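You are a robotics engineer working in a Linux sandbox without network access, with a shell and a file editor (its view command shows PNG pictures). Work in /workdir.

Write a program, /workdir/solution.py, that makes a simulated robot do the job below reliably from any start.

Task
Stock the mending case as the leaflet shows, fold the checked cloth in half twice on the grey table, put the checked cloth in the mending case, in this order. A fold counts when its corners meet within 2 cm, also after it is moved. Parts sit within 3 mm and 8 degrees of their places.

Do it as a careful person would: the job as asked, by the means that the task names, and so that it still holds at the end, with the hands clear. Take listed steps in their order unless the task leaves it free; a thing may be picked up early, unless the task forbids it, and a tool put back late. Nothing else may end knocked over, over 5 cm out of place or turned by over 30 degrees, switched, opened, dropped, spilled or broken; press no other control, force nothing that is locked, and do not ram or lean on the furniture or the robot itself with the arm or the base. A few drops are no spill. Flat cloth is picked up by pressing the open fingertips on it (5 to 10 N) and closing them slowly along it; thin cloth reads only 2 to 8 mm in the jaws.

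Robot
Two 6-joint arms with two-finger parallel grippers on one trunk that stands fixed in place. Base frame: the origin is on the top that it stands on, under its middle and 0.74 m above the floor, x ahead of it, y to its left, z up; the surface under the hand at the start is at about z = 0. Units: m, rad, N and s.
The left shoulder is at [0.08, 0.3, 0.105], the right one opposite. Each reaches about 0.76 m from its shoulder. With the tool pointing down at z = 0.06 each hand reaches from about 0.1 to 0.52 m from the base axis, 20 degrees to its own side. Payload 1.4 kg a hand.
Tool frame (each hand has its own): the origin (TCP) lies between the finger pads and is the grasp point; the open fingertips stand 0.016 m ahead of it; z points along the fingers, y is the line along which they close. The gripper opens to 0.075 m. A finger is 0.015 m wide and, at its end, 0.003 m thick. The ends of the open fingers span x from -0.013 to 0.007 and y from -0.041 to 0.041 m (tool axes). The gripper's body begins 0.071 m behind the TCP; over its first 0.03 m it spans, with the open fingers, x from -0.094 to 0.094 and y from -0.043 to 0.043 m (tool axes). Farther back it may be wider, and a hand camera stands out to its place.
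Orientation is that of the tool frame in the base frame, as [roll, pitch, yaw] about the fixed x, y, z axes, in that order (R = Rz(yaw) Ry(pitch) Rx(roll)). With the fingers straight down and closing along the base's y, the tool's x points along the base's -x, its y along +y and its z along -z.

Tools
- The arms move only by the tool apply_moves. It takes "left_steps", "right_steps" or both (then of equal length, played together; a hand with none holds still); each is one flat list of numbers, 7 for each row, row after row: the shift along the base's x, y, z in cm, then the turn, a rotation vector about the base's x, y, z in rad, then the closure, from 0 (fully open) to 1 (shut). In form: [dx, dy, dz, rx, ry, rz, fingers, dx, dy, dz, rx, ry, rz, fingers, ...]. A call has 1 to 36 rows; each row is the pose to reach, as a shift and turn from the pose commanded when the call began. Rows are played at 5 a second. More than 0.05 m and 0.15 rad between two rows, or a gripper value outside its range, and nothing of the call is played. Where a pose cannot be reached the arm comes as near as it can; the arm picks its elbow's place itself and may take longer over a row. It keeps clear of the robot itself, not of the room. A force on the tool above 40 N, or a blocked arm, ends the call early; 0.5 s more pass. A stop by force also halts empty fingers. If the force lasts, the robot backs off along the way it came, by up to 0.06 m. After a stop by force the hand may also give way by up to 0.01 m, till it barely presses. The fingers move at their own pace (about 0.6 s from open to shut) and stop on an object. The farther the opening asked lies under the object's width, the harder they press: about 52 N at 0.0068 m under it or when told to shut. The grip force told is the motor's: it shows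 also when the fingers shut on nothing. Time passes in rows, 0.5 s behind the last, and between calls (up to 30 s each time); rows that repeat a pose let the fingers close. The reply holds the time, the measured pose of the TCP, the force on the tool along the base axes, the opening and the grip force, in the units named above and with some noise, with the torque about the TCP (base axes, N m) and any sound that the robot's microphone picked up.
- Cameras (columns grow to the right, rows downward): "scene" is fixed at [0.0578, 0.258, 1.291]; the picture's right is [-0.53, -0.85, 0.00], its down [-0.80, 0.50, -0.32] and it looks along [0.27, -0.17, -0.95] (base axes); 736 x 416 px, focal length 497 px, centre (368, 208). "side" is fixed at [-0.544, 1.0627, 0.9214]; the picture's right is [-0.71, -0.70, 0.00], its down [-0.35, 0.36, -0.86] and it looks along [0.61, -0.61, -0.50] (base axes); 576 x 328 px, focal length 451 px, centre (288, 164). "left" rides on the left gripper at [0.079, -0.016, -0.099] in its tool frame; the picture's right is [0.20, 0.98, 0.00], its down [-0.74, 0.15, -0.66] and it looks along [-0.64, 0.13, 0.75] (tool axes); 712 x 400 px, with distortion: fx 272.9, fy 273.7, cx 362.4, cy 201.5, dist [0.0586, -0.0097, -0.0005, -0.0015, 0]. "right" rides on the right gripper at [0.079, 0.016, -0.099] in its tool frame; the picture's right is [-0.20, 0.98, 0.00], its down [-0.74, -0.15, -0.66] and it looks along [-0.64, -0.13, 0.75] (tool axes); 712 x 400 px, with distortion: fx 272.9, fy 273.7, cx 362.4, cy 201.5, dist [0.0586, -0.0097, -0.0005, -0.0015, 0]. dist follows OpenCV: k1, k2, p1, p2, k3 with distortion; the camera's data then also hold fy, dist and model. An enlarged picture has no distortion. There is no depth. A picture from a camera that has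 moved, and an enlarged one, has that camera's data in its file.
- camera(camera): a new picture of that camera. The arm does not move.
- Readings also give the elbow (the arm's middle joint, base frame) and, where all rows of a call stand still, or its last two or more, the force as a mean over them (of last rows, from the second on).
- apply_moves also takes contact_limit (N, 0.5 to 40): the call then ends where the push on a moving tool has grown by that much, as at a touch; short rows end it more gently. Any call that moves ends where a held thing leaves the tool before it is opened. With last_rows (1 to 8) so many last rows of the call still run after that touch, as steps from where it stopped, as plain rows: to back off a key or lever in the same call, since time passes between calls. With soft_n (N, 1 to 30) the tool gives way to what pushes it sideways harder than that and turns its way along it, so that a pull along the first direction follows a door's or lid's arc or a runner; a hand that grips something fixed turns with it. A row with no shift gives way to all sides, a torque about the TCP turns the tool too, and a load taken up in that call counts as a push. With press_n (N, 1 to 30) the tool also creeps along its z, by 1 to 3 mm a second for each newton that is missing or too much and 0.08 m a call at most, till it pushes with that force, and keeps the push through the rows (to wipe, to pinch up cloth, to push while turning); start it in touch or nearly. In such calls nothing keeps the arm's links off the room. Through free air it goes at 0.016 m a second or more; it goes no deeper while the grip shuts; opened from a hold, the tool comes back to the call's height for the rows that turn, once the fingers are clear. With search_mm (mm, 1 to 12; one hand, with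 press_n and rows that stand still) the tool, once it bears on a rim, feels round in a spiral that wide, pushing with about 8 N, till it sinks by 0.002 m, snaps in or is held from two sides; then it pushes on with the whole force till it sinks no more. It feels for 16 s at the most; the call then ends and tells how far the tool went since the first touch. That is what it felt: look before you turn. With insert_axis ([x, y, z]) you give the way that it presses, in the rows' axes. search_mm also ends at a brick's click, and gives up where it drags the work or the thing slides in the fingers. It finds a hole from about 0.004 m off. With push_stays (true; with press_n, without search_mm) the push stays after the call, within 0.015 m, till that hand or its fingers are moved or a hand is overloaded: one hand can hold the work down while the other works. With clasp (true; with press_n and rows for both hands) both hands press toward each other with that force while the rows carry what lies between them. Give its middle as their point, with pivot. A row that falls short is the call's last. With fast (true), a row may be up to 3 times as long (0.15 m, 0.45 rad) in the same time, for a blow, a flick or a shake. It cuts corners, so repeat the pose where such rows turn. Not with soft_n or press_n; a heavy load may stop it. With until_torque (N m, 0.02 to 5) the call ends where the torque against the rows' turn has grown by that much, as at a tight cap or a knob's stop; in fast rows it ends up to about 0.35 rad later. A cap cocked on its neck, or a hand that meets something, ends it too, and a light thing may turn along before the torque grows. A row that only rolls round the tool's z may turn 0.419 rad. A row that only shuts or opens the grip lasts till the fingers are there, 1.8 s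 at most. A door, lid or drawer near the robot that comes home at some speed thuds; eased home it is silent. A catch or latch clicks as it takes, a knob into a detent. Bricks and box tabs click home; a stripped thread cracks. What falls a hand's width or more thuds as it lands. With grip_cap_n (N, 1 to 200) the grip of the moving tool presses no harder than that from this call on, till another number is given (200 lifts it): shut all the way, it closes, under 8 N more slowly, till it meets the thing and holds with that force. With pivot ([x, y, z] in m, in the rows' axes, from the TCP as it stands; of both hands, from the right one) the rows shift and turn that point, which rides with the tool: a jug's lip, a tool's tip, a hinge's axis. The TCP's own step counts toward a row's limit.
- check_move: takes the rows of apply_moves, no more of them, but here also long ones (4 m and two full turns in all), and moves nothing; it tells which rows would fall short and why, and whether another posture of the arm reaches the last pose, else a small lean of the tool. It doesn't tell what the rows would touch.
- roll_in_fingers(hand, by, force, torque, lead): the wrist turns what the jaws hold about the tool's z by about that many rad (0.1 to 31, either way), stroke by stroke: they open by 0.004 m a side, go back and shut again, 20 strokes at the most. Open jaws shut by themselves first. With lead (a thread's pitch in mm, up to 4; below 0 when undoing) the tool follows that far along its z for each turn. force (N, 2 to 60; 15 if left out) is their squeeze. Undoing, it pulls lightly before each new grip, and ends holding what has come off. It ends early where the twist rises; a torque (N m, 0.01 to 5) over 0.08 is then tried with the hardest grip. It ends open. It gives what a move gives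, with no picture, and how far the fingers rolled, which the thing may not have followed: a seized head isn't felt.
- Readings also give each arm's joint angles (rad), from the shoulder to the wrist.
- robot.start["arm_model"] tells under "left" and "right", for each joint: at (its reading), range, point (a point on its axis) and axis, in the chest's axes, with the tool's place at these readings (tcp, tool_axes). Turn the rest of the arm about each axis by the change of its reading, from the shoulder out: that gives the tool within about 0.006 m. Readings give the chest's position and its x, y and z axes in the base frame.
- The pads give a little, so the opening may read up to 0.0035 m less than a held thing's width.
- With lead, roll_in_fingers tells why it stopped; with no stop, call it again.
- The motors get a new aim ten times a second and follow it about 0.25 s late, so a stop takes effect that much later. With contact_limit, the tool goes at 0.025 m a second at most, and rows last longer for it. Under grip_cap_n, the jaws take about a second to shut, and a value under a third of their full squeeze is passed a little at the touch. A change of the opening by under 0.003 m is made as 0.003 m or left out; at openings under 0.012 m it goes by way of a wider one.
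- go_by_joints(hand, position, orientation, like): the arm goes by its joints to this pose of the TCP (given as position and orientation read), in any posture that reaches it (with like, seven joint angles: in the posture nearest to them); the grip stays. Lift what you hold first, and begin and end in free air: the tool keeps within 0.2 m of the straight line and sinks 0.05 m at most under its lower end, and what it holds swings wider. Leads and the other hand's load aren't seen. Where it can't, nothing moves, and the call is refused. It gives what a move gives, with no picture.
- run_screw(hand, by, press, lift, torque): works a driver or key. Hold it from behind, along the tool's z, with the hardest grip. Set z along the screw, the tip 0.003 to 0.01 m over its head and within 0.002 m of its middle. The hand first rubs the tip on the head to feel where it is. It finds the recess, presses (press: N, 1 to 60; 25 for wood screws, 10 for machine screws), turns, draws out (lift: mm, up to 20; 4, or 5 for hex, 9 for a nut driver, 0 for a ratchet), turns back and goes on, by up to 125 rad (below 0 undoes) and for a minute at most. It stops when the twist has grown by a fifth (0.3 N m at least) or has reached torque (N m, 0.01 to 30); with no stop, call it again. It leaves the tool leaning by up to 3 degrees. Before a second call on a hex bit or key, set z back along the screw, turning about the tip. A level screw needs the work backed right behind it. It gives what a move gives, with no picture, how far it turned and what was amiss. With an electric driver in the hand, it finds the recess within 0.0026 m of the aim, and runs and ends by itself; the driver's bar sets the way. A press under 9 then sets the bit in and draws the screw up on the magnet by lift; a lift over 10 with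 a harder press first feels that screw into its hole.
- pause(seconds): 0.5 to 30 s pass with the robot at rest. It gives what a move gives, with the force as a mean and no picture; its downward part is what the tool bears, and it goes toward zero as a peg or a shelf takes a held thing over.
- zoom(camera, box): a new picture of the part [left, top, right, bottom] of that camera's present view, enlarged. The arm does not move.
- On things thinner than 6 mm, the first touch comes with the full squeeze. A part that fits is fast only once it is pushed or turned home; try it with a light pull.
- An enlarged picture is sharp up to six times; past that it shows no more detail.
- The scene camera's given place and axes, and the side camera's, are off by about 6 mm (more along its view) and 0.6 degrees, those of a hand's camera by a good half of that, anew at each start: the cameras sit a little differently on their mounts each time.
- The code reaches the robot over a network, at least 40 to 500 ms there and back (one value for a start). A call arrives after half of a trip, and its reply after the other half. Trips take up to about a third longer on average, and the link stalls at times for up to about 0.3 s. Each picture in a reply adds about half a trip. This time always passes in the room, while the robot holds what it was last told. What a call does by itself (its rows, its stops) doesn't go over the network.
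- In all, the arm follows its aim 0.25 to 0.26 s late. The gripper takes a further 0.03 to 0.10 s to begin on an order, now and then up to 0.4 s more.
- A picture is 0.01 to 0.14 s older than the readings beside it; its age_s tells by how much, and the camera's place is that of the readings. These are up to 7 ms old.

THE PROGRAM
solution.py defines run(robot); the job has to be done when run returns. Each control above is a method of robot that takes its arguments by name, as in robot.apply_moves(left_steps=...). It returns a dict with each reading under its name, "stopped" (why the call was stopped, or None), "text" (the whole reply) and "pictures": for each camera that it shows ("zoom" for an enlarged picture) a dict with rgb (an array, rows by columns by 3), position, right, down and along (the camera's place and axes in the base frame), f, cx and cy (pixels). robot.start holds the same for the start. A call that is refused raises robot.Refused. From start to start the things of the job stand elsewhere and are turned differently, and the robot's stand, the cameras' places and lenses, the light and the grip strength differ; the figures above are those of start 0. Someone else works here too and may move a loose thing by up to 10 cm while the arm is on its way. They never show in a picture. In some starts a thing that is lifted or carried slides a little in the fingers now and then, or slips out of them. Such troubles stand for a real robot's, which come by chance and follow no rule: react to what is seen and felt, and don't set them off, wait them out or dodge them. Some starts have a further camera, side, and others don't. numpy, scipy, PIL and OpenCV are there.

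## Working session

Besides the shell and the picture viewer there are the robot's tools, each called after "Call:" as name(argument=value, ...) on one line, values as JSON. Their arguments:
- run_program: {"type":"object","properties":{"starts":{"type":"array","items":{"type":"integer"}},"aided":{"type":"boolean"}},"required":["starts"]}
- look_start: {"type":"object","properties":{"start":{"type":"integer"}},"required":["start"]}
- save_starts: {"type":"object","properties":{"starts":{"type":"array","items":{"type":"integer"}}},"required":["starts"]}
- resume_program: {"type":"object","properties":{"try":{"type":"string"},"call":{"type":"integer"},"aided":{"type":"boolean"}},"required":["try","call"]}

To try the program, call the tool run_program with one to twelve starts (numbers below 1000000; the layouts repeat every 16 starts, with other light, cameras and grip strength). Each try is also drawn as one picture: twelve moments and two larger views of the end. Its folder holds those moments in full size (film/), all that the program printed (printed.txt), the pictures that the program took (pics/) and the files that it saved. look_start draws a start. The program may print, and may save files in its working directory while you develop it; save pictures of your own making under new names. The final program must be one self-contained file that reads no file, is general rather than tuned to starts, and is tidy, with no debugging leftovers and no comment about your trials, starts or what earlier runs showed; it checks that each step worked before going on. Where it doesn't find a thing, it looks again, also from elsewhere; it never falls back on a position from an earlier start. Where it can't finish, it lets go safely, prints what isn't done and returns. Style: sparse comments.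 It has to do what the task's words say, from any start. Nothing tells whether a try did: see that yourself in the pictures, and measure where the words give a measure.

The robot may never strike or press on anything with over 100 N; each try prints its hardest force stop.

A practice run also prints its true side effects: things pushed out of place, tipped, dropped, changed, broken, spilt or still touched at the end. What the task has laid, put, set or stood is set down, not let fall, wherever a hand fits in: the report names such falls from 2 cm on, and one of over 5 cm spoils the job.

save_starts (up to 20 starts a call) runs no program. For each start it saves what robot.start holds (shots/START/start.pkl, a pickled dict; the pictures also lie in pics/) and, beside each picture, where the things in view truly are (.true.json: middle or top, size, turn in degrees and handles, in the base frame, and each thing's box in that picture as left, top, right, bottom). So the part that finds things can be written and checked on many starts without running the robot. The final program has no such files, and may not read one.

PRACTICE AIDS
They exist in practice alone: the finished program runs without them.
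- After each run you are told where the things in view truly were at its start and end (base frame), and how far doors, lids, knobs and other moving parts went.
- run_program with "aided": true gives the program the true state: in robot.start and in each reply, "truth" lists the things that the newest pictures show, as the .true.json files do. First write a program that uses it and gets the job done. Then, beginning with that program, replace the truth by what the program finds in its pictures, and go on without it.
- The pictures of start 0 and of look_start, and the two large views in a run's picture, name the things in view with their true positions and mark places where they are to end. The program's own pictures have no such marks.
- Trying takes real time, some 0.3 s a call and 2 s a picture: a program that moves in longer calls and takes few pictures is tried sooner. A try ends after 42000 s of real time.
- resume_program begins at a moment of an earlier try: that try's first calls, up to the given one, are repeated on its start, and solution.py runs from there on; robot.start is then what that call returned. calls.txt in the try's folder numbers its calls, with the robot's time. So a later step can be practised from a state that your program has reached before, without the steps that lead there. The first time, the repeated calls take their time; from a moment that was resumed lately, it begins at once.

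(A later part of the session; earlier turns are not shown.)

View /workdir/v/a.png

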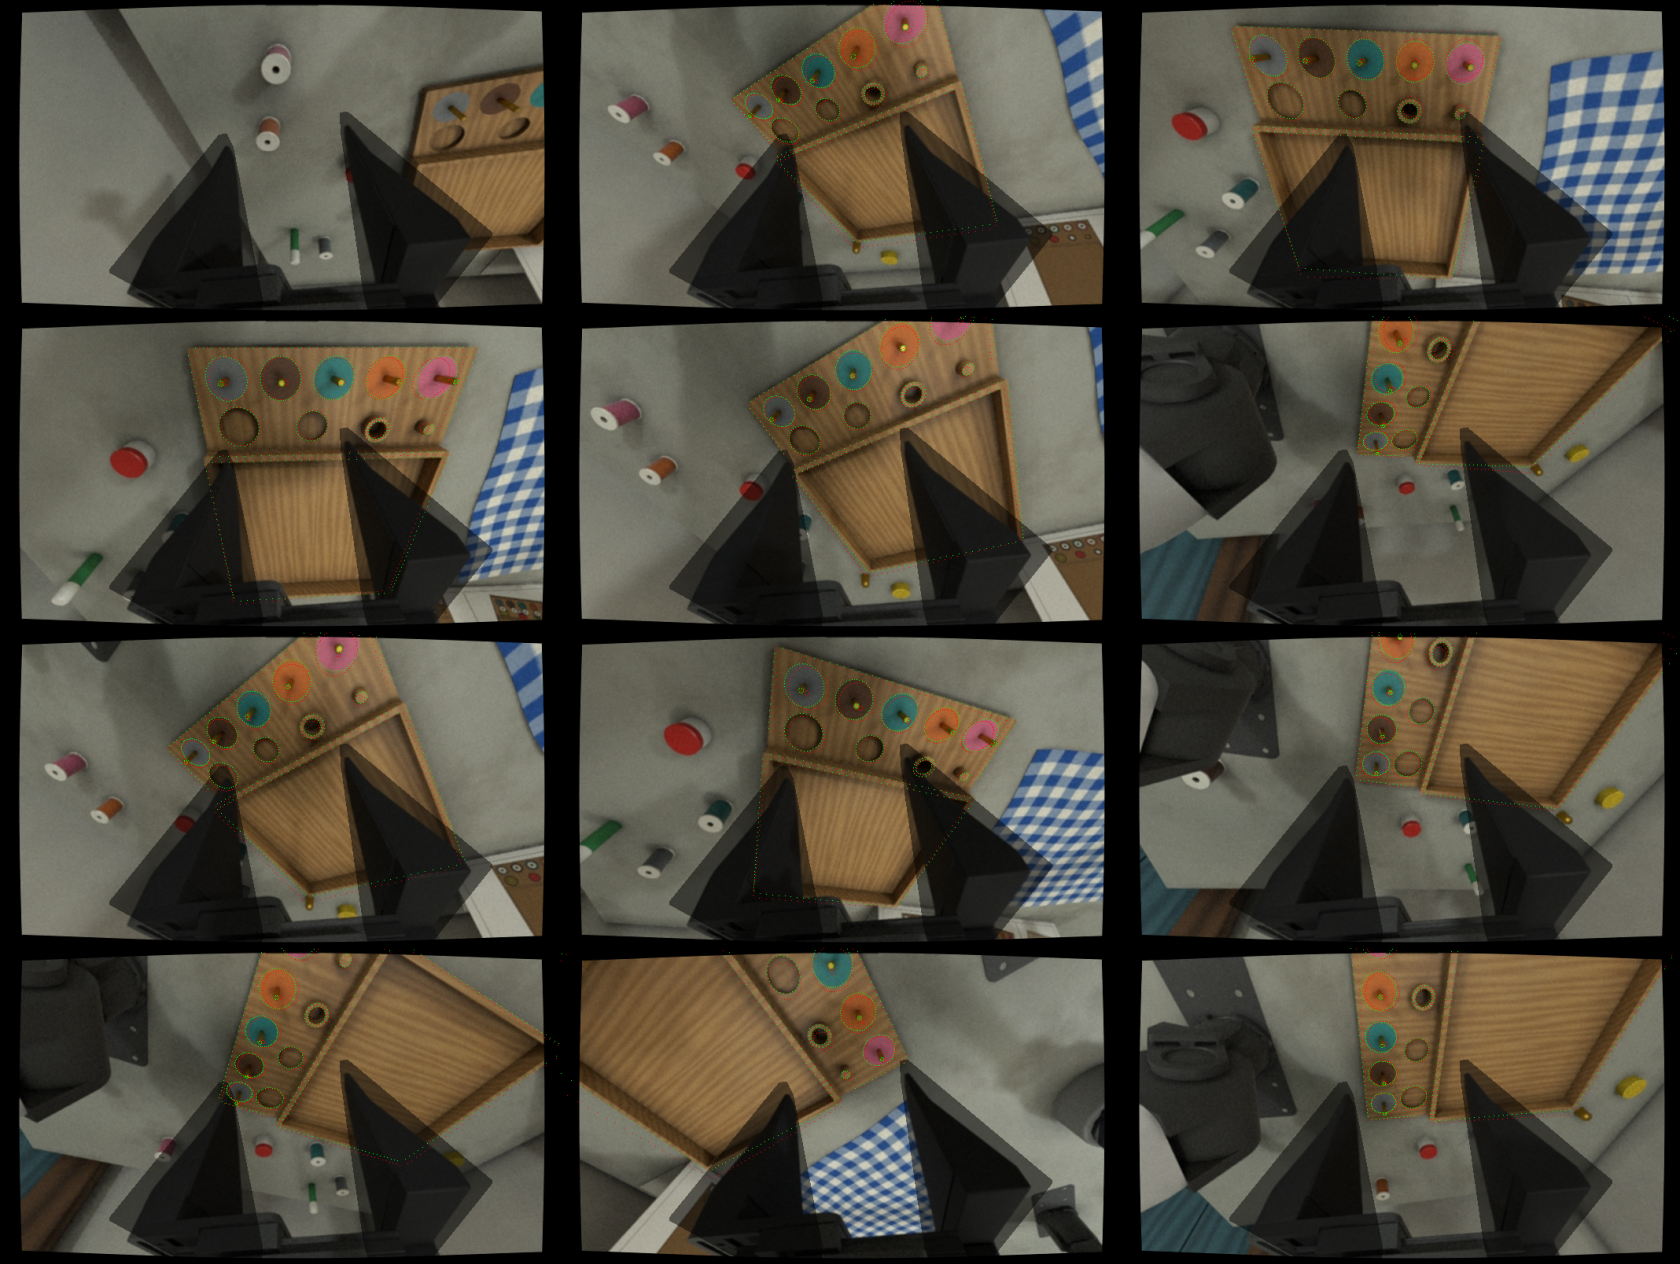

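```bash
cd /workdir && cat > src/5_robot.py <<'E'


# --------------------------------------------------------------- the robot

PLAY = np.array([.003, .0015, .0015, .005, .005, .005])
BULK = np.array([[-.005, 0, -.012, .045], [-.04, 0, -.065, .065], [-.044, 0, -.13, .04],
                 [.03, 0, -.11, .025], [.088, 0, -.11, .035]])


def picture_frame(picture):
    axes = np.array([picture['right'], picture['down'], picture['along']]).T
    return pose(picture['position'], Rotation.from_matrix(axes).as_matrix())


def screened(points, eye, centres, radii):
    """Which points lie behind any of the balls."""
    along = unit(points - eye) @ (centres - eye).T
    aside = norm(centres - eye) ** 2 - along ** 2
    return ((aside < radii ** 2) & (along > 0) & (along < norm(points - eye)[:, None])).any(1)


class Camera:
    def __init__(self, rig, name):
        self.rig, self.name = rig, name
        picture = rig.call('camera', camera=name)['pictures'][name]
        self.frame, self.size = picture_frame(picture), np.array(picture['rgb'].shape[1::-1])
        self.focal, self.centre = picture['f'], np.array([picture['cx'], picture['cy']])
        self.cast = tint(grey_of(picture['rgb'])) - TABLE_TINT

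    def pixels(self, local):
        return self.centre + self.focal * local[..., :2] / np.maximum(local[..., 2:], .005)

    def take(self, frame, screens, points=None):
        """A view of the points, or of all that the camera sees."""
        middle = half = self.size / 2
        if points is not None:
            pixels = np.clip(self.pixels(apply(inverse(frame), points)), 0, self.size)
            half = half * max((np.ptp(pixels, axis=0) / self.size).max(), 1 / 6)
            middle = np.clip((pixels.min(0) + pixels.max(0)) / 2, half, self.size - half)
        box = np.r_[middle - half, middle + half].round().astype(int).tolist()
        picture = self.rig.call('zoom', camera=self.name, box=box)['pictures']['zoom']
        view = View(picture['rgb'], picture['f'], (picture['cx'], picture['cy']), frame, self.cast, screens)
        keep(view, self)  #D
        return view


class Arm:
    """One arm. Poses are true ones; only aim, the commanded pose, is in the motors' terms."""

    def __init__(self, rig, side):
        self.rig, self.room, self.side, self.root = rig, rig.room, side, ROOTS[side]
        self.camera = Camera(rig, side)
        self.aim = self.read_pose()
        self.mount = self.given_mount = inverse(self.aim) @ self.camera.frame
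        self.offsets = np.zeros(6)
        self.opening = OPEN
        self.held = None
        self.mirror = np.array([1, 1 if side == 'right' else -1, 1, 1])

    def read(self, key):
        return np.array(self.rig.reading[f'{self.side}_{key}'], float)

    def read_pose(self):
        return pose(self.read('position'), Rotation.from_euler('xyz', self.read('orientation')).as_matrix())

    def read_joints(self):
        return backward(ROOTS[self.side], self.read_pose())

    @property
    def joints(self):
        return self.read_joints() + self.offsets

    @property
    def tool(self):
        return forward(self.root, self.joints)

    @property
    def goal(self):
        return forward(self.root, backward(ROOTS[self.side], self.aim) + self.offsets)

    @property
    def gap(self):
        return float(self.read('finger_gap'))

    @property
    def other(self):
        return self.rig.left if self is self.rig.right else self.rig.right

    def aim_for(self, tools):
        return forward(ROOTS[self.side], backward(self.root, np.array(tools)) - self.offsets)

    def look(self, points=None):
        fingers = [[[x, side * (self.gap / 2 + y), z] for x, z in FINGER for y in (0, finger_thickness(z))]
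                   for side in (1, -1)]
        body = grid([-.098, 0], [-.06, .06], [-.064, -.09])
        screens = [apply(inverse(self.mount), corners) for corners in (*fingers, body)]
        return self.camera.take(self.tool @ self.mount, screens, points)

    def bulk(self, joints):
        """Centres and radii of a few large balls that hold the whole arm."""
        sets = (*LINK_BALLS, BULK)
        centres = [apply(frame, balls[:, :3]) for frame, balls in zip(links(self.root, joints), sets)]
        return np.concatenate(centres, -2), np.vstack(sets)[:, 3]

    def clearance(self, tools, gap=None, held=None, without=None, alone=False):
        """The least room round the arm at each tool pose; -1 where it is out of reach."""
        joints = backward(self.root, np.array(tools))
        reached = in_range(joints - self.offsets)
        room = np.full(len(joints), -1.)
        if not reached.any():
            return room
        frames = links(self.root, joints[reached])
        hand = np.vstack([finger_balls(max(self.gap, self.opening) if gap is None else gap),
                          HAND_BALLS * self.mirror])
        if held is not None:
            hand = np.vstack([hand, held.balls()])
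        sets = (*LINK_BALLS, hand)
        points = np.concatenate([apply(frame, balls[:, :3]) for frame, balls in zip(frames, sets)], 1)
        around = np.minimum(self.room.distance(points, without), points[..., 2] + .004) - np.vstack(sets)[:, 3]
        near = [around.min(1), self_clearance(self.root, frames, hand)]
        if not alone:
            (mine, radii), (theirs, _) = self.bulk(joints[reached]), self.other.bulk(self.other.joints)
            near.append((norm(mine[:, :, None] - theirs) - radii - radii[:, None]).min((1, 2)))
        room[reached] = np.min(near, 0)
        return room

    def sweep(self, stops):
        """Closely spaced tool poses on a way through the stops along which the joints turn evenly."""
        way = [stops[:1]]
        for start, end in zip(stops, stops[1:]):
            first, last = backward(self.root, np.array([start, end]))
            count = int((abs(last - first) * [.4, .4, .4, .3, .2, .13]).sum() / .012) + 2
            tools = forward(self.root, np.linspace(first, last, count))
            tools[:, 2, 3] = np.maximum(tools[:, 2, 3], np.linspace(start[2, 3], end[2, 3], count))
            way.append(tools[1:])
        return np.concatenate(way)

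    def raised(self, tool, height):
        """A reachable pose above the tool, leaning out or drawn in where it has to be."""
        outward = unit(flat(place(tool) - self.root))
        choices = np.array([nudged(tool, np.r_[height * Z - pull * outward, lean * np.cross(outward, Z)])
                            for pull in (0, .02, .05, .1) for lean in (0, .15, .3, .5, .8)])
        return choices[in_range(backward(self.root, choices) - self.offsets, .03).argmax()]

    def ways(self, start, end):
        yield [start, end]
        for height in (.05, .07, .09, .11, .13, .16, .2):
            yield [start, *(self.raised(tool, max(height - tool[2, 3], 0)) for tool in (start, end)), end]
        ends = backward(self.root, np.array([start, end]))
        for spread in np.linspace(.1, .7, 120):
            first, last = forward(self.root, ends + self.rig.random.normal(0, spread, (2, 6)) * [1, 1, 1, 1, .3, 1])
            yield [start, self.raised(first, .04), self.raised(last, .04), end]

    def travel(self, end, margin=.014):
        """Go to a pose through free air."""
        start = self.tool
        at_ends = np.maximum(self.clearance([start, end], held=self.held), -.01) - .002
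        for stops in self.ways(start, end):
            if (self.clearance(stops[1:], held=self.held) < min(0, *at_ends)).any():
                continue
            way = self.sweep(stops)
            gone = np.r_[0, np.cumsum(norm(np.diff(place(way), axis=0)))]
            needed = np.minimum(margin, np.minimum(at_ends[0] + .15 * gone, at_ends[1] + .15 * (gone[-1] - gone)))
            if (self.clearance(way, held=self.held) >= needed)[gone > .004].all() and self.allows(paced(way)):
                return self.follow(paced(way))
        raise Trouble(f'the {self.side} arm has no free way')

    def allows(self, tools, opening=None):
        """Whether the robot's own check passes these rows."""
        tools = np.array(tools)[np.unique(np.linspace(0, len(tools) - 1, 30).astype(int))]
        steps = self.steps(self.aim_for(tools), np.full(len(tools), self.opening if opening is None else opening))
        text = self.rig.call('check_move', **steps)['text']
        dev('check', text[:200], level=1 if 'fall short' in text else 3)  #D
        return 'fall short' not in text

    def steps(self, aims, openings):
        rows = np.c_[100 * (place(aims) - place(self.aim)), rotvec(aims @ inverse(self.aim)),
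                     np.clip(1 - openings / OPEN, 0, 1)]
        return {f'{self.side}_steps': rows.ravel().tolist()}

    def follow(self, tools, openings=None, **options):
        return self.rig.play({self: (tools, openings)}, **options)

    def glide(self, end, step=.015, **options):
        return self.follow(line(self.goal, end, step) + [end], **options)

    def set_opening(self, opening, rows=2, **options):
        start = min(self.gap, OPEN) if self.opening < self.gap - .002 else self.opening
        openings = np.r_[np.linspace(start, opening, rows + 1)[1:], opening, opening]
        return self.follow([self.goal] * len(openings), openings, **options)

    def retake_aim(self):
        """Command the present pose anew: pressing and stops leave the commanded one uncertain."""
        self.aim = self.read_pose()
        with suppress(Trouble):
            self.rig.call('go_by_joints', hand=self.side, position=self.read('position').tolist(),
                          orientation=self.read('orientation').tolist(), like=self.read('joint angles').tolist())

    def viewpoints(self, target, distances, count=400, margin=.02):
        """Free tool poses from which the camera has the target in front of the fingers."""
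        draw = self.rig.random.uniform
        yaw = heading(target - self.root) + draw(-1.9, 1.9, count) * draw(.2, 1, count)
        tilts = rot(draw(-.4, .4, (count, 3)) * [1, 1, 0])
        matrices = tilts @ hand_down(yaw, draw(-.35, .35, count))
        sight = place(self.mount) + np.outer(draw(*distances, count), self.mount[:3, :3] @ unit(Z - .33 * Y))
        tools = pose(target - (matrices @ sight[..., None])[..., 0], matrices)
        return tools[self.clearance(tools, held=self.held) > margin]

    def effort(self, tools):
        return abs(backward(self.root, tools) - self.joints) @ [1, 1, .7, .5, .5, .3]

    def go_to_any(self, tools):
        for tool in tools[:8]:
            with suppress(Trouble):
                return self.travel(tool)
        raise Trouble(f'the {self.side} arm cannot get there')

    def stand_aside(self, points):
        """Leave the scene camera's sight of the points."""
        joints = np.array([[swing, *posture, 0, 0] for swing in span(1.8, .15) for posture in
                           ((-.5, .15, -.6), (-.9, .35, -.45), (-.3, -.3, -.7), (-.5, -.7, -.9), (.1, .1, -.9))])
        tools = np.concatenate([[self.tool], forward(self.root, joints)])
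        tools = tools[self.clearance(tools, held=self.held) > .03]
        hidden = [screened(points, place(self.rig.scene.frame), centres, radii + .015).mean()
                  for centres, radii in map(self.bulk, backward(self.root, tools))]
        self.go_to_any(tools[np.argsort(np.array(hidden) + .002 * self.effort(tools))])

    def calibrate(self, sightings, landmark, doubt):
        """Fit joint offsets and camera mount to sightings (joint readings, camera in the landmark's frame).

        Returns the landmark's frame as this arm finds it.
        """
        readings, cameras = map(np.array, zip(*sightings))

        def model(unknown):
            return unknown[:6], nudged(self.given_mount, unknown[6:12]), landmark @ planar(unknown[12:])

        def misses(unknown):
            offsets, mount, frame = model(unknown)
            miss = (backward(ROOTS[self.side], frame @ cameras @ inverse(mount)) - readings - offsets) / PLAY
            return np.r_[np.nan_to_num(miss, nan=20).ravel(), unknown / np.r_[[.03] * 6, [.004] * 3, [.006] * 3, doubt]]
        fit = least_squares(misses, np.zeros(15), loss='soft_l1', f_scale=2, x_scale=.01)
        self.offsets, self.mount, frame = model(fit.x)
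        dev('calibrated', self.side, fit.x * 1000, 'rms', np.sqrt((fit.fun[:-15].reshape(-1, 6) ** 2).mean(0)) * PLAY * 1000)  #D
        return frame


def paced(way, step=.035, turn=.12):
    """Rows along closely spaced poses, slow at both ends."""
    strides = np.maximum(norm(np.diff(place(way), axis=0)) / step, norm(rotvec(way[1:] @ inverse(way[:-1]))) / turn)
    gone = np.r_[0, np.cumsum(strides + 1e-9)]
    count = int(gone[-1]) + 4
    speeds = np.minimum(np.minimum(np.arange(count) + 1, count - np.arange(count)), 4)
    marks = np.interp(np.cumsum(speeds) / speeds.sum() * gone[-1], gone, np.arange(len(way)))
    places = np.array([np.interp(marks, np.arange(len(way)), axis) for axis in place(way).T]).T
    turns = Slerp(np.arange(len(way)), Rotation.from_matrix(way[:, :3, :3]))(marks)
    return [*pose(places, turns.as_matrix()), way[-1]]


class Rig:
    """The robot with its arms and cameras."""

    def __init__(self, robot):
        self.robot, self.reading, self.room = robot, robot.start, Room()
        self.random = np.random.default_rng(0)
        self.scene = Camera(self, 'scene')
        self.left, self.right = self.arms = Arm(self, 'left'), Arm(self, 'right')

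    def call(self, control, **arguments):
        try:
            reply = getattr(self.robot, control)(**arguments)
        except self.robot.Refused as refusal:
            dev('REFUSED', control, str(refusal))  #D
            raise Trouble(f'the robot refused {control}: {refusal}') from None
        if 'right_position' in reply:
            self.reading = reply
        note_call(self, control, arguments, reply)  #D
        return reply

    def play(self, plans, **options):
        """Play poses and openings, given for each arm that moves. Returns whether a touch ended them."""
        rows = {}
        for arm, (tools, openings) in plans.items():
            if np.isnan(backward(arm.root, np.array(tools))).any():
                raise Trouble(f'the {arm.side} arm is too short')
            rows[arm] = arm.aim_for(tools), np.broadcast_to(arm.opening if openings is None else openings, len(tools))
        count = len(tools)
        for some in np.array_split(np.arange(count), -(-count // 36)):
            steps = {}
            for arm, (aims, openings) in rows.items():
                steps.update(arm.steps(aims[some], openings[some]))
            stopped = self.call('apply_moves', **steps, **options)['stopped']
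            for arm, (aims, openings) in rows.items():
                arm.aim, arm.opening = aims[some[-1]], openings[some[-1]]
                if stopped:
                    arm.aim = arm.read_pose()
            if stopped and 'contact_limit' not in options and 'search_mm' not in options:
                raise Stopped(stopped)
            if stopped:
                return True
        return False

    def look(self, points=None):
        """A view from the scene camera with the arms masked out."""
        screens = [ring(centre, radius, 10)[0] for arm in self.arms for centres, radii in [arm.bulk(arm.joints)]
                   for centre, radius in zip(apply(inverse(self.scene.frame), centres), radii)]
        return self.scene.take(self.scene.frame, screens, points)


def varied(arm, tools, seen):
    """The tool poses, first those whose posture differs most from the postures seen."""
    joints = backward(arm.root, tools)
    novelty = np.min([norm((joints - old) * [1.5, 1.5, 1, 1, 1.5, .45]) for old in seen], 0)
    return tools[np.argsort(.12 * arm.effort(tools) - novelty)]


def learn_room(rig):
    """Find table, leaflet and case, and calibrate the right arm and the scene camera on the case."""
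    room, arm = rig.room, rig.right

    def find_furniture(view):
        (room.table, _), (leaflet, merit) = find_table(view), find_leaflet(view)
        room.leaflet = leaflet if merit > .35 else None
        dev('table', place(room.table), 'leaflet', place(leaflet), merit)  #D

    find_furniture(rig.look())
    for sideways in (-.25, 0, -.45, .25):
        for each in rig.arms:
            each.stand_aside(grid(np.linspace(.18, .55, 8), sideways + span(.24, .04), [0]))
        overview = rig.look()
        room.case = find_case(overview)
        if room.case is not None:
            break
    else:
        raise Trouble('the mending case was not found')
    from_scene = fit_case(rig.look(apply(room.case, rectangle(-.05, .32, .14, 0))), room.case, .006)
    if from_scene is not None:
        seen = rig.scene.frame @ inverse(from_scene)
        room.case = pose(place(room.case), rot(heading(seen[:3, 0]) * Z))
    first_guess, sightings, postures = room.case, [], []
    for _ in range(20):
        tools = arm.viewpoints(apply(room.case, [.035, 0, BOARD]), (.19, .3), 600, .03)
        tools = tools[tools[:, 2, 3] > (.125 if len(sightings) < 3 else .105)]
        arm.go_to_any(varied(arm, tools, postures) if postures else tools[np.argsort(arm.effort(tools))])
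        postures.append(arm.joints)
        view = arm.look()
        guess = find_case(view) if len(sightings) < 4 else room.case
        camera = None if guess is None else fit_case(view, guess, .008)
        if camera is not None:
            sightings.append((arm.read_joints(), camera))
            room.case = arm.calibrate(sightings, first_guess, [.012, .012, .012])
        if len(sightings) == 9:
            break
    if len(sightings) < 5:
        raise Trouble('the right hand does not see the case well enough')
    if from_scene is not None:
        overview.frame = rig.scene.frame = room.case @ from_scene
    find_furniture(overview)
E
python3 - <<'E'
import re
p='/workdir/src/1_geometry.py'; s=open(p).read()
s=s.replace("from itertools import product\n","from contextlib import suppress\nfrom itertools import product\n").replace("import Rotation\n","import Rotation, Slerp\n")
s=s.replace('''    """A step did not work."""
''','''    """A step did not work."""


class Stopped(Exception):
    """The robot broke off a move."""
''')
open(p,'w').write(s)
p='/workdir/src/2_vision.py'; s=open(p).read()
s=s.replace("cast, joints=None, fingers=()):","cast, screens=()):").replace("self.frame, self.cast, self.joints, self.fingers = frame, cast, joints, fingers","self.frame, self.cast, self.screens = frame, cast, screens").replace("for corners in fingers:","for corners in screens:")
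s=s.replace("""self.frame, self.cast,
                    self.joints, self.fingers)""","self.frame, self.cast, self.screens)")
open(p,'w').write(s)
p='/workdir/src/4_parts.py'; s=open(p).read()
s=s.replace('''    def hides(self''','''    def balls(self):
        """Small balls round the part's side."""
        side = unit(np.cross(self.axis, X if abs(self.axis[0]) < .7 else Y))
        rim = ring(0 * Z, self.shape.radius - .002, 8)[0][:, :2] @ [side, np.cross(self.axis, side)]
        return np.array([[*self.foot + self.axis * height + out, .002] for out in rim
                         for height in np.linspace(.002, self.shape.height - .002, 3)])

    def hides(self''')
open(p,'w').write(s)
p='/workdir/devlib.py'; s=open(p).read()
s=s.replace("else cast,None,fingers","else cast,fingers")
s+='''
def runviews(run):
    """views of a run: list of dicts with .view loaded lazily"""
    d=glob.glob(f'/workdir/runs/{run}')[0]; out=[]
    with open(d+'/views.pkl','rb') as f:
        while True:
            try: out.append(pickle.load(f))
            except EOFError: break
    fs=sorted(glob.glob(d+'/pics/*_zoom.png'),key=lambda f:int(f.split('/')[-1].split('_')[0]))
    if len(fs)!=len(out): print('pictures',len(fs),'views',len(out))
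    for m,f in zip(out[::-1],fs[::-1]): m['file']=f
    return out
def load(m): return View(cv2.imread(m['file'])[...,::-1],m['focal'],m['centre'],m['frame'],m['cast'],m['screens'])
'''
open(p,'w').write(s)
E
cat > src/dev_hooks.py <<'E'


import pickle, time, sys, traceback
np.set_printoptions(precision=4, suppress=True, linewidth=250)
D = dict(n=0, clock=0, truth=[], log=None, views=None, nv=0, all={})
def dev(*a, level=1):
    if D['log'] is None: D['log'] = open('log.txt', 'w')
    def f(x):
        if isinstance(x, (np.ndarray, float, np.floating)): return np.round(np.asarray(x, float), 1 if np.nanmax(np.abs(x), initial=0) > 3.2 else 4)
        return x
    if level <= 2: print(f"{D['n']} {D['clock']:.0f}s", ' ' * (level - 1) * 3, *map(f, a), file=D['log'], flush=True)
def keep(view, camera):
    if D['views'] is None: D['views'] = open('views.pkl', 'wb')
    rig = camera.rig; arm = getattr(rig, camera.name) if camera.name != 'scene' else None
    who = [f.name for f in traceback.extract_stack()[-7:-2] if f.name not in ('look', 'take')]
    view.number = D['nv']; D['nv'] += 1
    pickle.dump(dict(n=D['n'], camera=camera.name, focal=view.focal, centre=view.centre, frame=view.frame, cast=view.cast, screens=view.screens, truth=D['truth'], who=who,
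                     case=rig.room.case, table=rig.room.table, leaflet=rig.room.leaflet, tool=arm and arm.tool, mount=arm and arm.mount, gap=arm and arm.gap, read=arm and arm.read_joints(),
                     held=arm and arm.held and (arm.held.name, arm.held.foot, arm.held.axis), parts={k: (p.foot, p.axis) for k, p in rig.room.parts.items()}), D['views']); D['views'].flush()
    dev('view', view.number, camera.name, who[-1], level=2)
def note_call(rig, control, arguments, reply):
    D['n'] += 1; D['clock'] = reply.get('clock', D['clock'])
    if control in ('zoom', 'camera'): D['truth'] = reply.get('truth', [])
    if control == 'apply_moves':
        extra = [l for l in reply['text'].split('\n') if not l.startswith(('left_', 'right_', 'clock', 'chest', 'truth')) and 'joints allow' not in l]
        opts = {k: v for k, v in arguments.items() if 'steps' not in k}
        for h in ('left', 'right'):
            if h + '_steps' in arguments:
                dev('move', h[0], len(arguments[h + '_steps']) // 7, opts or '', place(getattr(rig, h).tool) * 1000, 'F', reply[h + '_contact_force'], 'gap', reply[h + '_finger_gap'], reply[h + '_finger_force'], *extra, level=1 if extra and not opts else 2)
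def save_state(obj, rig, tag):
    robot, rig.robot = rig.robot, None
    def plain(o, memo={}):
        return o
    class P(pickle.Pickler):
        def persistent_id(self, o):
            return o.__name__ if isinstance(o, type) and globals().get(o.__name__) is o and o.__module__ == Rig.__module__ else None
    with open(f'state_{tag}.pkl', 'wb') as f: P(f).dump(obj)
    rig.robot = robot; dev('STATE', tag)
def load_state(data):
    import io
    class U(pickle.Unpickler):
        def persistent_load(self, name): return globals()[name]
    return U(io.BytesIO(data)).load()
E
cat > build.py <<'E'
"""build.py final | build.py [main.py [state.pkl]]"""
import glob,sys,re,base64,zlib
src=''.join(open(f).read() for f in sorted(glob.glob('/workdir/src/[0-9]*.py')))
if sys.argv[1:]==['final']:
    src=''.join(l for l in src.splitlines(True) if not l.rstrip().endswith('#D'))
else:
    src+=open('/workdir/src/dev_hooks.py').read()
    for f in sys.argv[1:]:
        if f.endswith('.pkl'): src+=f"\nimport base64,zlib\nSTATE=zlib.decompress(base64.b64decode({base64.b64encode(zlib.compress(open(f,'rb').read()))!r}))\n"
        else: src+='\n'+open(f).read()
compile(src,'solution.py','exec')
open('/workdir/solution.py','w').write(src); print(src.count('\n'),'lines')
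E
mkdir -p x; cat > x/cal.py <<'E'
def run(robot):
    rig=Rig(robot); learn_room(rig); arm=rig.right
    save_state(rig,rig,'room')
    T={}
    for t in robot.start['truth']: dev(t['name'],t.get('centre',t.get('top')))
    dev('case',apply(rig.room.case,[.137,0,0]),rotvec(rig.room.case))
    P=np.array([t['centre'] for t in robot.start['truth'] if t['name'][:3] in('cot','pin','thi','nee','tap')])
    arm.stand_aside(P); rig.look(); 
    for c in ([.15,-.45,0],[.45,-.45,0]): rig.look(c+grid([-.17,.17],[-.2,.2],[0]))
    todo=list(P)
    while todo:
        c=todo.pop(0)
        tools=arm.viewpoints(c,(.2,.3)); tools=tools[tools[:,2,3]>.11]
        arm.go_to_any(tools[np.argsort(arm.effort(tools))]); v=arm.look()
        for p in [c]+todo:
            if p is c or (v.shows(v.project(p[None]))[0] and norm(p-v.eye)<.33):
                arm.look(p+grid([-.03,.03],[-.03,.03],[-.02,.03])); todo=[q for q in todo if q is not p]
E
python3 - <<'E'
from devlib import *
for p in ((-.5, .15, -.6), (-.9, .35, -.45), (-.3, -.3, -.7), (-.5, -.7, -.9), (.1, .1, -.9)):
    L=links(np.array([0,0,.105]),np.array([0,*p,0,0])); print([place(l).round(2) for l in L],L[3][:3,2].round(2))
E
python3 build.py x/cal.py
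```

```text
[array([0.02, 0.  , 0.1 ]), array([-0.11,  0.  ,  0.34]), array([0.1 , 0.  , 0.48]), array([0.27, 0.  , 0.3 ])] [ 0.81  0.   -0.58]
[array([0.02, 0.  , 0.1 ]), array([-0.19,  0.  ,  0.27]), array([-0.01,  0.  ,  0.45]), array([0.17, 0.  , 0.28])] [ 0.84  0.   -0.54]
[array([0.02, 0.  , 0.1 ]), array([-0.06,  0.  ,  0.36]), array([0.11, 0.  , 0.55]), array([0.33, 0.  , 0.44])] [ 0.96  0.   -0.27]
[array([0.02, 0.  , 0.1 ]), array([-0.11,  0.  ,  0.34]), array([-0.07,  0.  ,  0.59]), array([0.16, 0.  , 0.67])] [0.86 0.   0.5 ]
[array([0.02, 0.  , 0.1 ]), array([0.05, 0.  , 0.37]), array([0.3 , 0.  , 0.38]), array([0.42, 0.  , 0.17])] [ 0.64  0.   -0.76]
1174 lines
```

Call:
run_program(starts=[0], aided=true)

```text
start 0: the program ran to its end; ended at 99 s after 66 calls; force stops 0; side effects: none; picture: runs/009_start0/film.png
truly, at the start (base frame, m): cotton spool middle [0.608, -0.289, 0.017], turned -85.0 degrees; cotton spool middle [0.57, -0.341, 0.017], turned -99.0 degrees; cotton spool middle [0.171, -0.197, 0.017], turned 55.0 degrees; cotton spool middle [0.337, -0.315, 0.017], turned 88.0 degrees; cotton spool middle [0.617, -0.213, 0.017], turned -111.0 degrees; pin pot middle [0.293, -0.381, 0.013], turned 149.0 degrees; thimble middle [0.333, -0.47, 0.011], turned -112.0 degrees; needle tube middle [0.398, -0.299, 0.031], turned 33.0 degrees; tape measure middle [0.475, -0.467, 0.008], turned -158.0 degrees; checked cloth middle [0.386, 0.232, 0.001], its own corners [[0.227, 0.417, 0.002], [0.205, 0.084, 0.001], [0.536, 0.055, 0.001], [0.559, 0.388, 0.001]], 100% lying open; grey table top [0.348, 0.08, 0.0], turned -90.0 degrees; mending case top [0.441, -0.142, 0.005], turned -90.0 degrees; mending case middle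 [0.398, -0.142, 0.017], turned -90.0 degrees; mending kit leaflet middle [0.647, 0.203, 0.143], turned -90.0 degrees
truly, at the end (base frame, m): cotton spool middle [0.608, -0.289, 0.017], turned -85.0 degrees; cotton spool middle [0.57, -0.341, 0.017], turned -99.0 degrees; cotton spool middle [0.171, -0.197, 0.017], turned 55.0 degrees; cotton spool middle [0.337, -0.315, 0.017], turned 88.0 degrees; cotton spool middle [0.617, -0.213, 0.017], turned -111.0 degrees; pin pot middle [0.293, -0.381, 0.013], turned 149.0 degrees; thimble middle [0.333, -0.47, 0.011], turned -112.0 degrees; needle tube middle [0.398, -0.299, 0.031], turned 33.0 degrees; tape measure middle [0.475, -0.467, 0.008], turned -158.0 degrees; checked cloth middle [0.386, 0.232, 0.001], its own corners [[0.227, 0.417, 0.002], [0.205, 0.084, 0.001], [0.536, 0.055, 0.001], [0.559, 0.388, 0.001]], 100% lying open; grey table top [0.348, 0.08, 0.0], turned -90.0 degrees; mending case top [0.441, -0.142, 0.005], turned -90.0 degrees; mending kit leaflet middle [0.647, 0.203, 0.143], turned -90.0 degrees; mending case middle [0.398, -0.142, 0.017], turned -90.0 degrees
```

```bash
cd /workdir; grep -v "^[0-9]* [0-9]*s     " runs/009_start0/log.txt | cut -c1-220; wc -l src/*
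```

```text
4 0s  table [ 0.342  0.097 -0.   ] leaflet [ 0.584  0.204 -0.   ] 1.1126
9 11s  case likeness 0.9314
13 17s  case likeness 0.7726
13 17s  calibrated right [  0.2  -6.9   2.5 -24.3   1.8  -9.4   0.5  -0.8   1.6  -0.4  -0.6  -0.1   1.4   1.5  -0.1] rms [0.0015 0.0171 0.0063 0.6266 0.05   0.2582]
16 22s  case likeness 0.8493
16 22s  calibrated right [ -8.8   4.4  -3.8 -31.1  -4.1 -16.1  -0.6  -2.1   0.3   1.7   3.6  -0.1   5.9  -1.1   2.5] rms [0.7079 0.1093 0.1089 0.4859 2.2168 3.0057]
19 29s  case likeness 0.6808
19 29s  calibrated right [ -3.8  -0.9   3.5 -40.2  -7.2 -12.8  -2.   -3.3  -0.2   7.3   6.1   0.3   6.   -1.5   1.8] rms [2.  0.8 0.9 3.2 1.6 0.6]
22 33s  case likeness 0.7379
22 33s  calibrated right [ -4.1   1.7  -2.2 -35.7  -8.7 -13.3  -1.3  -3.3   0.7   8.2   5.4   0.3   6.1  -1.2   1.9] rms [3.1394 0.9202 0.491  2.6037 1.8818 2.4551]
25 41s  calibrated right [ -3.6   0.7  -0.3 -37.1  -9.7 -14.1  -1.5  -3.6   0.3   8.3   6.7   0.3   6.1  -1.2   1.8] rms [2.5164 1.2378 0.4964 2.181  2.5616 3.0802]
28 46s  calibrated right [ -4.   -0.3  -0.3 -36.3  -9.6 -14.   -1.6  -3.6   0.4   8.5   6.5   0.3   6.   -1.3   1.8] rms [2.5431 1.3251 0.589  2.1726 2.3404 2.8776]
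31 50s  calibrated right [ -3.5  -0.7  -0.9 -36.1  -9.6 -13.8  -1.6  -3.7   0.7   9.    5.8   0.3   6.   -1.3   1.8] rms [2.6 1.3 0.6 3.2 2.3 2.8]
34 56s  calibrated right [ -3.9  -1.5  -1.  -36.4  -9.8 -14.   -1.6  -3.8   0.8   9.6   6.1   0.3   5.9  -1.5   1.9] rms [2.5 1.4 0.8 3.2 2.1 2.7]
37 60s  calibrated right [ -3.6  -1.4  -1.3 -35.6  -9.2 -13.4  -1.6  -3.8   0.8   9.    5.9   0.3   5.8  -1.4   1.8] rms [2.3 1.6 1.6 3.8 2.1 2.6]
37 60s  table [0.345 0.075 0.   ] leaflet [ 0.589  0.202 -0.   ] 1.1201
37 60s  STATE room
37 60s  cotton spool [0.608, -0.289, 0.017]
37 60s  cotton spool [0.57, -0.341, 0.017]
37 60s  cotton spool [0.171, -0.197, 0.017]
37 60s  cotton spool [0.337, -0.315, 0.017]
37 60s  cotton spool [0.617, -0.213, 0.017]
37 60s  pin pot [0.293, -0.381, 0.013]
37 60s  thimble [0.333, -0.47, 0.011]
37 60s  needle tube [0.398, -0.299, 0.031]
37 60s  tape measure [0.475, -0.467, 0.008]
37 60s  checked cloth [0.386, 0.232, 0.001]
37 60s  grey table [0.348, 0.08, 0.0]
37 60s  mending case [0.441, -0.142, 0.005]
37 60s  mending case [0.398, -0.142, 0.017]
37 60s  mending kit leaflet [0.647, 0.203, 0.143]
37 60s  case [ 0.4068 -0.1413  0.    ] [0.     0.     0.0008]
  172 src/1_geometry.py
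  285 src/2_vision.py
  119 src/3_room.py
  179 src/4_parts.py
  358 src/5_robot.py
   43 src/dev_hooks.py
 1156 total
```

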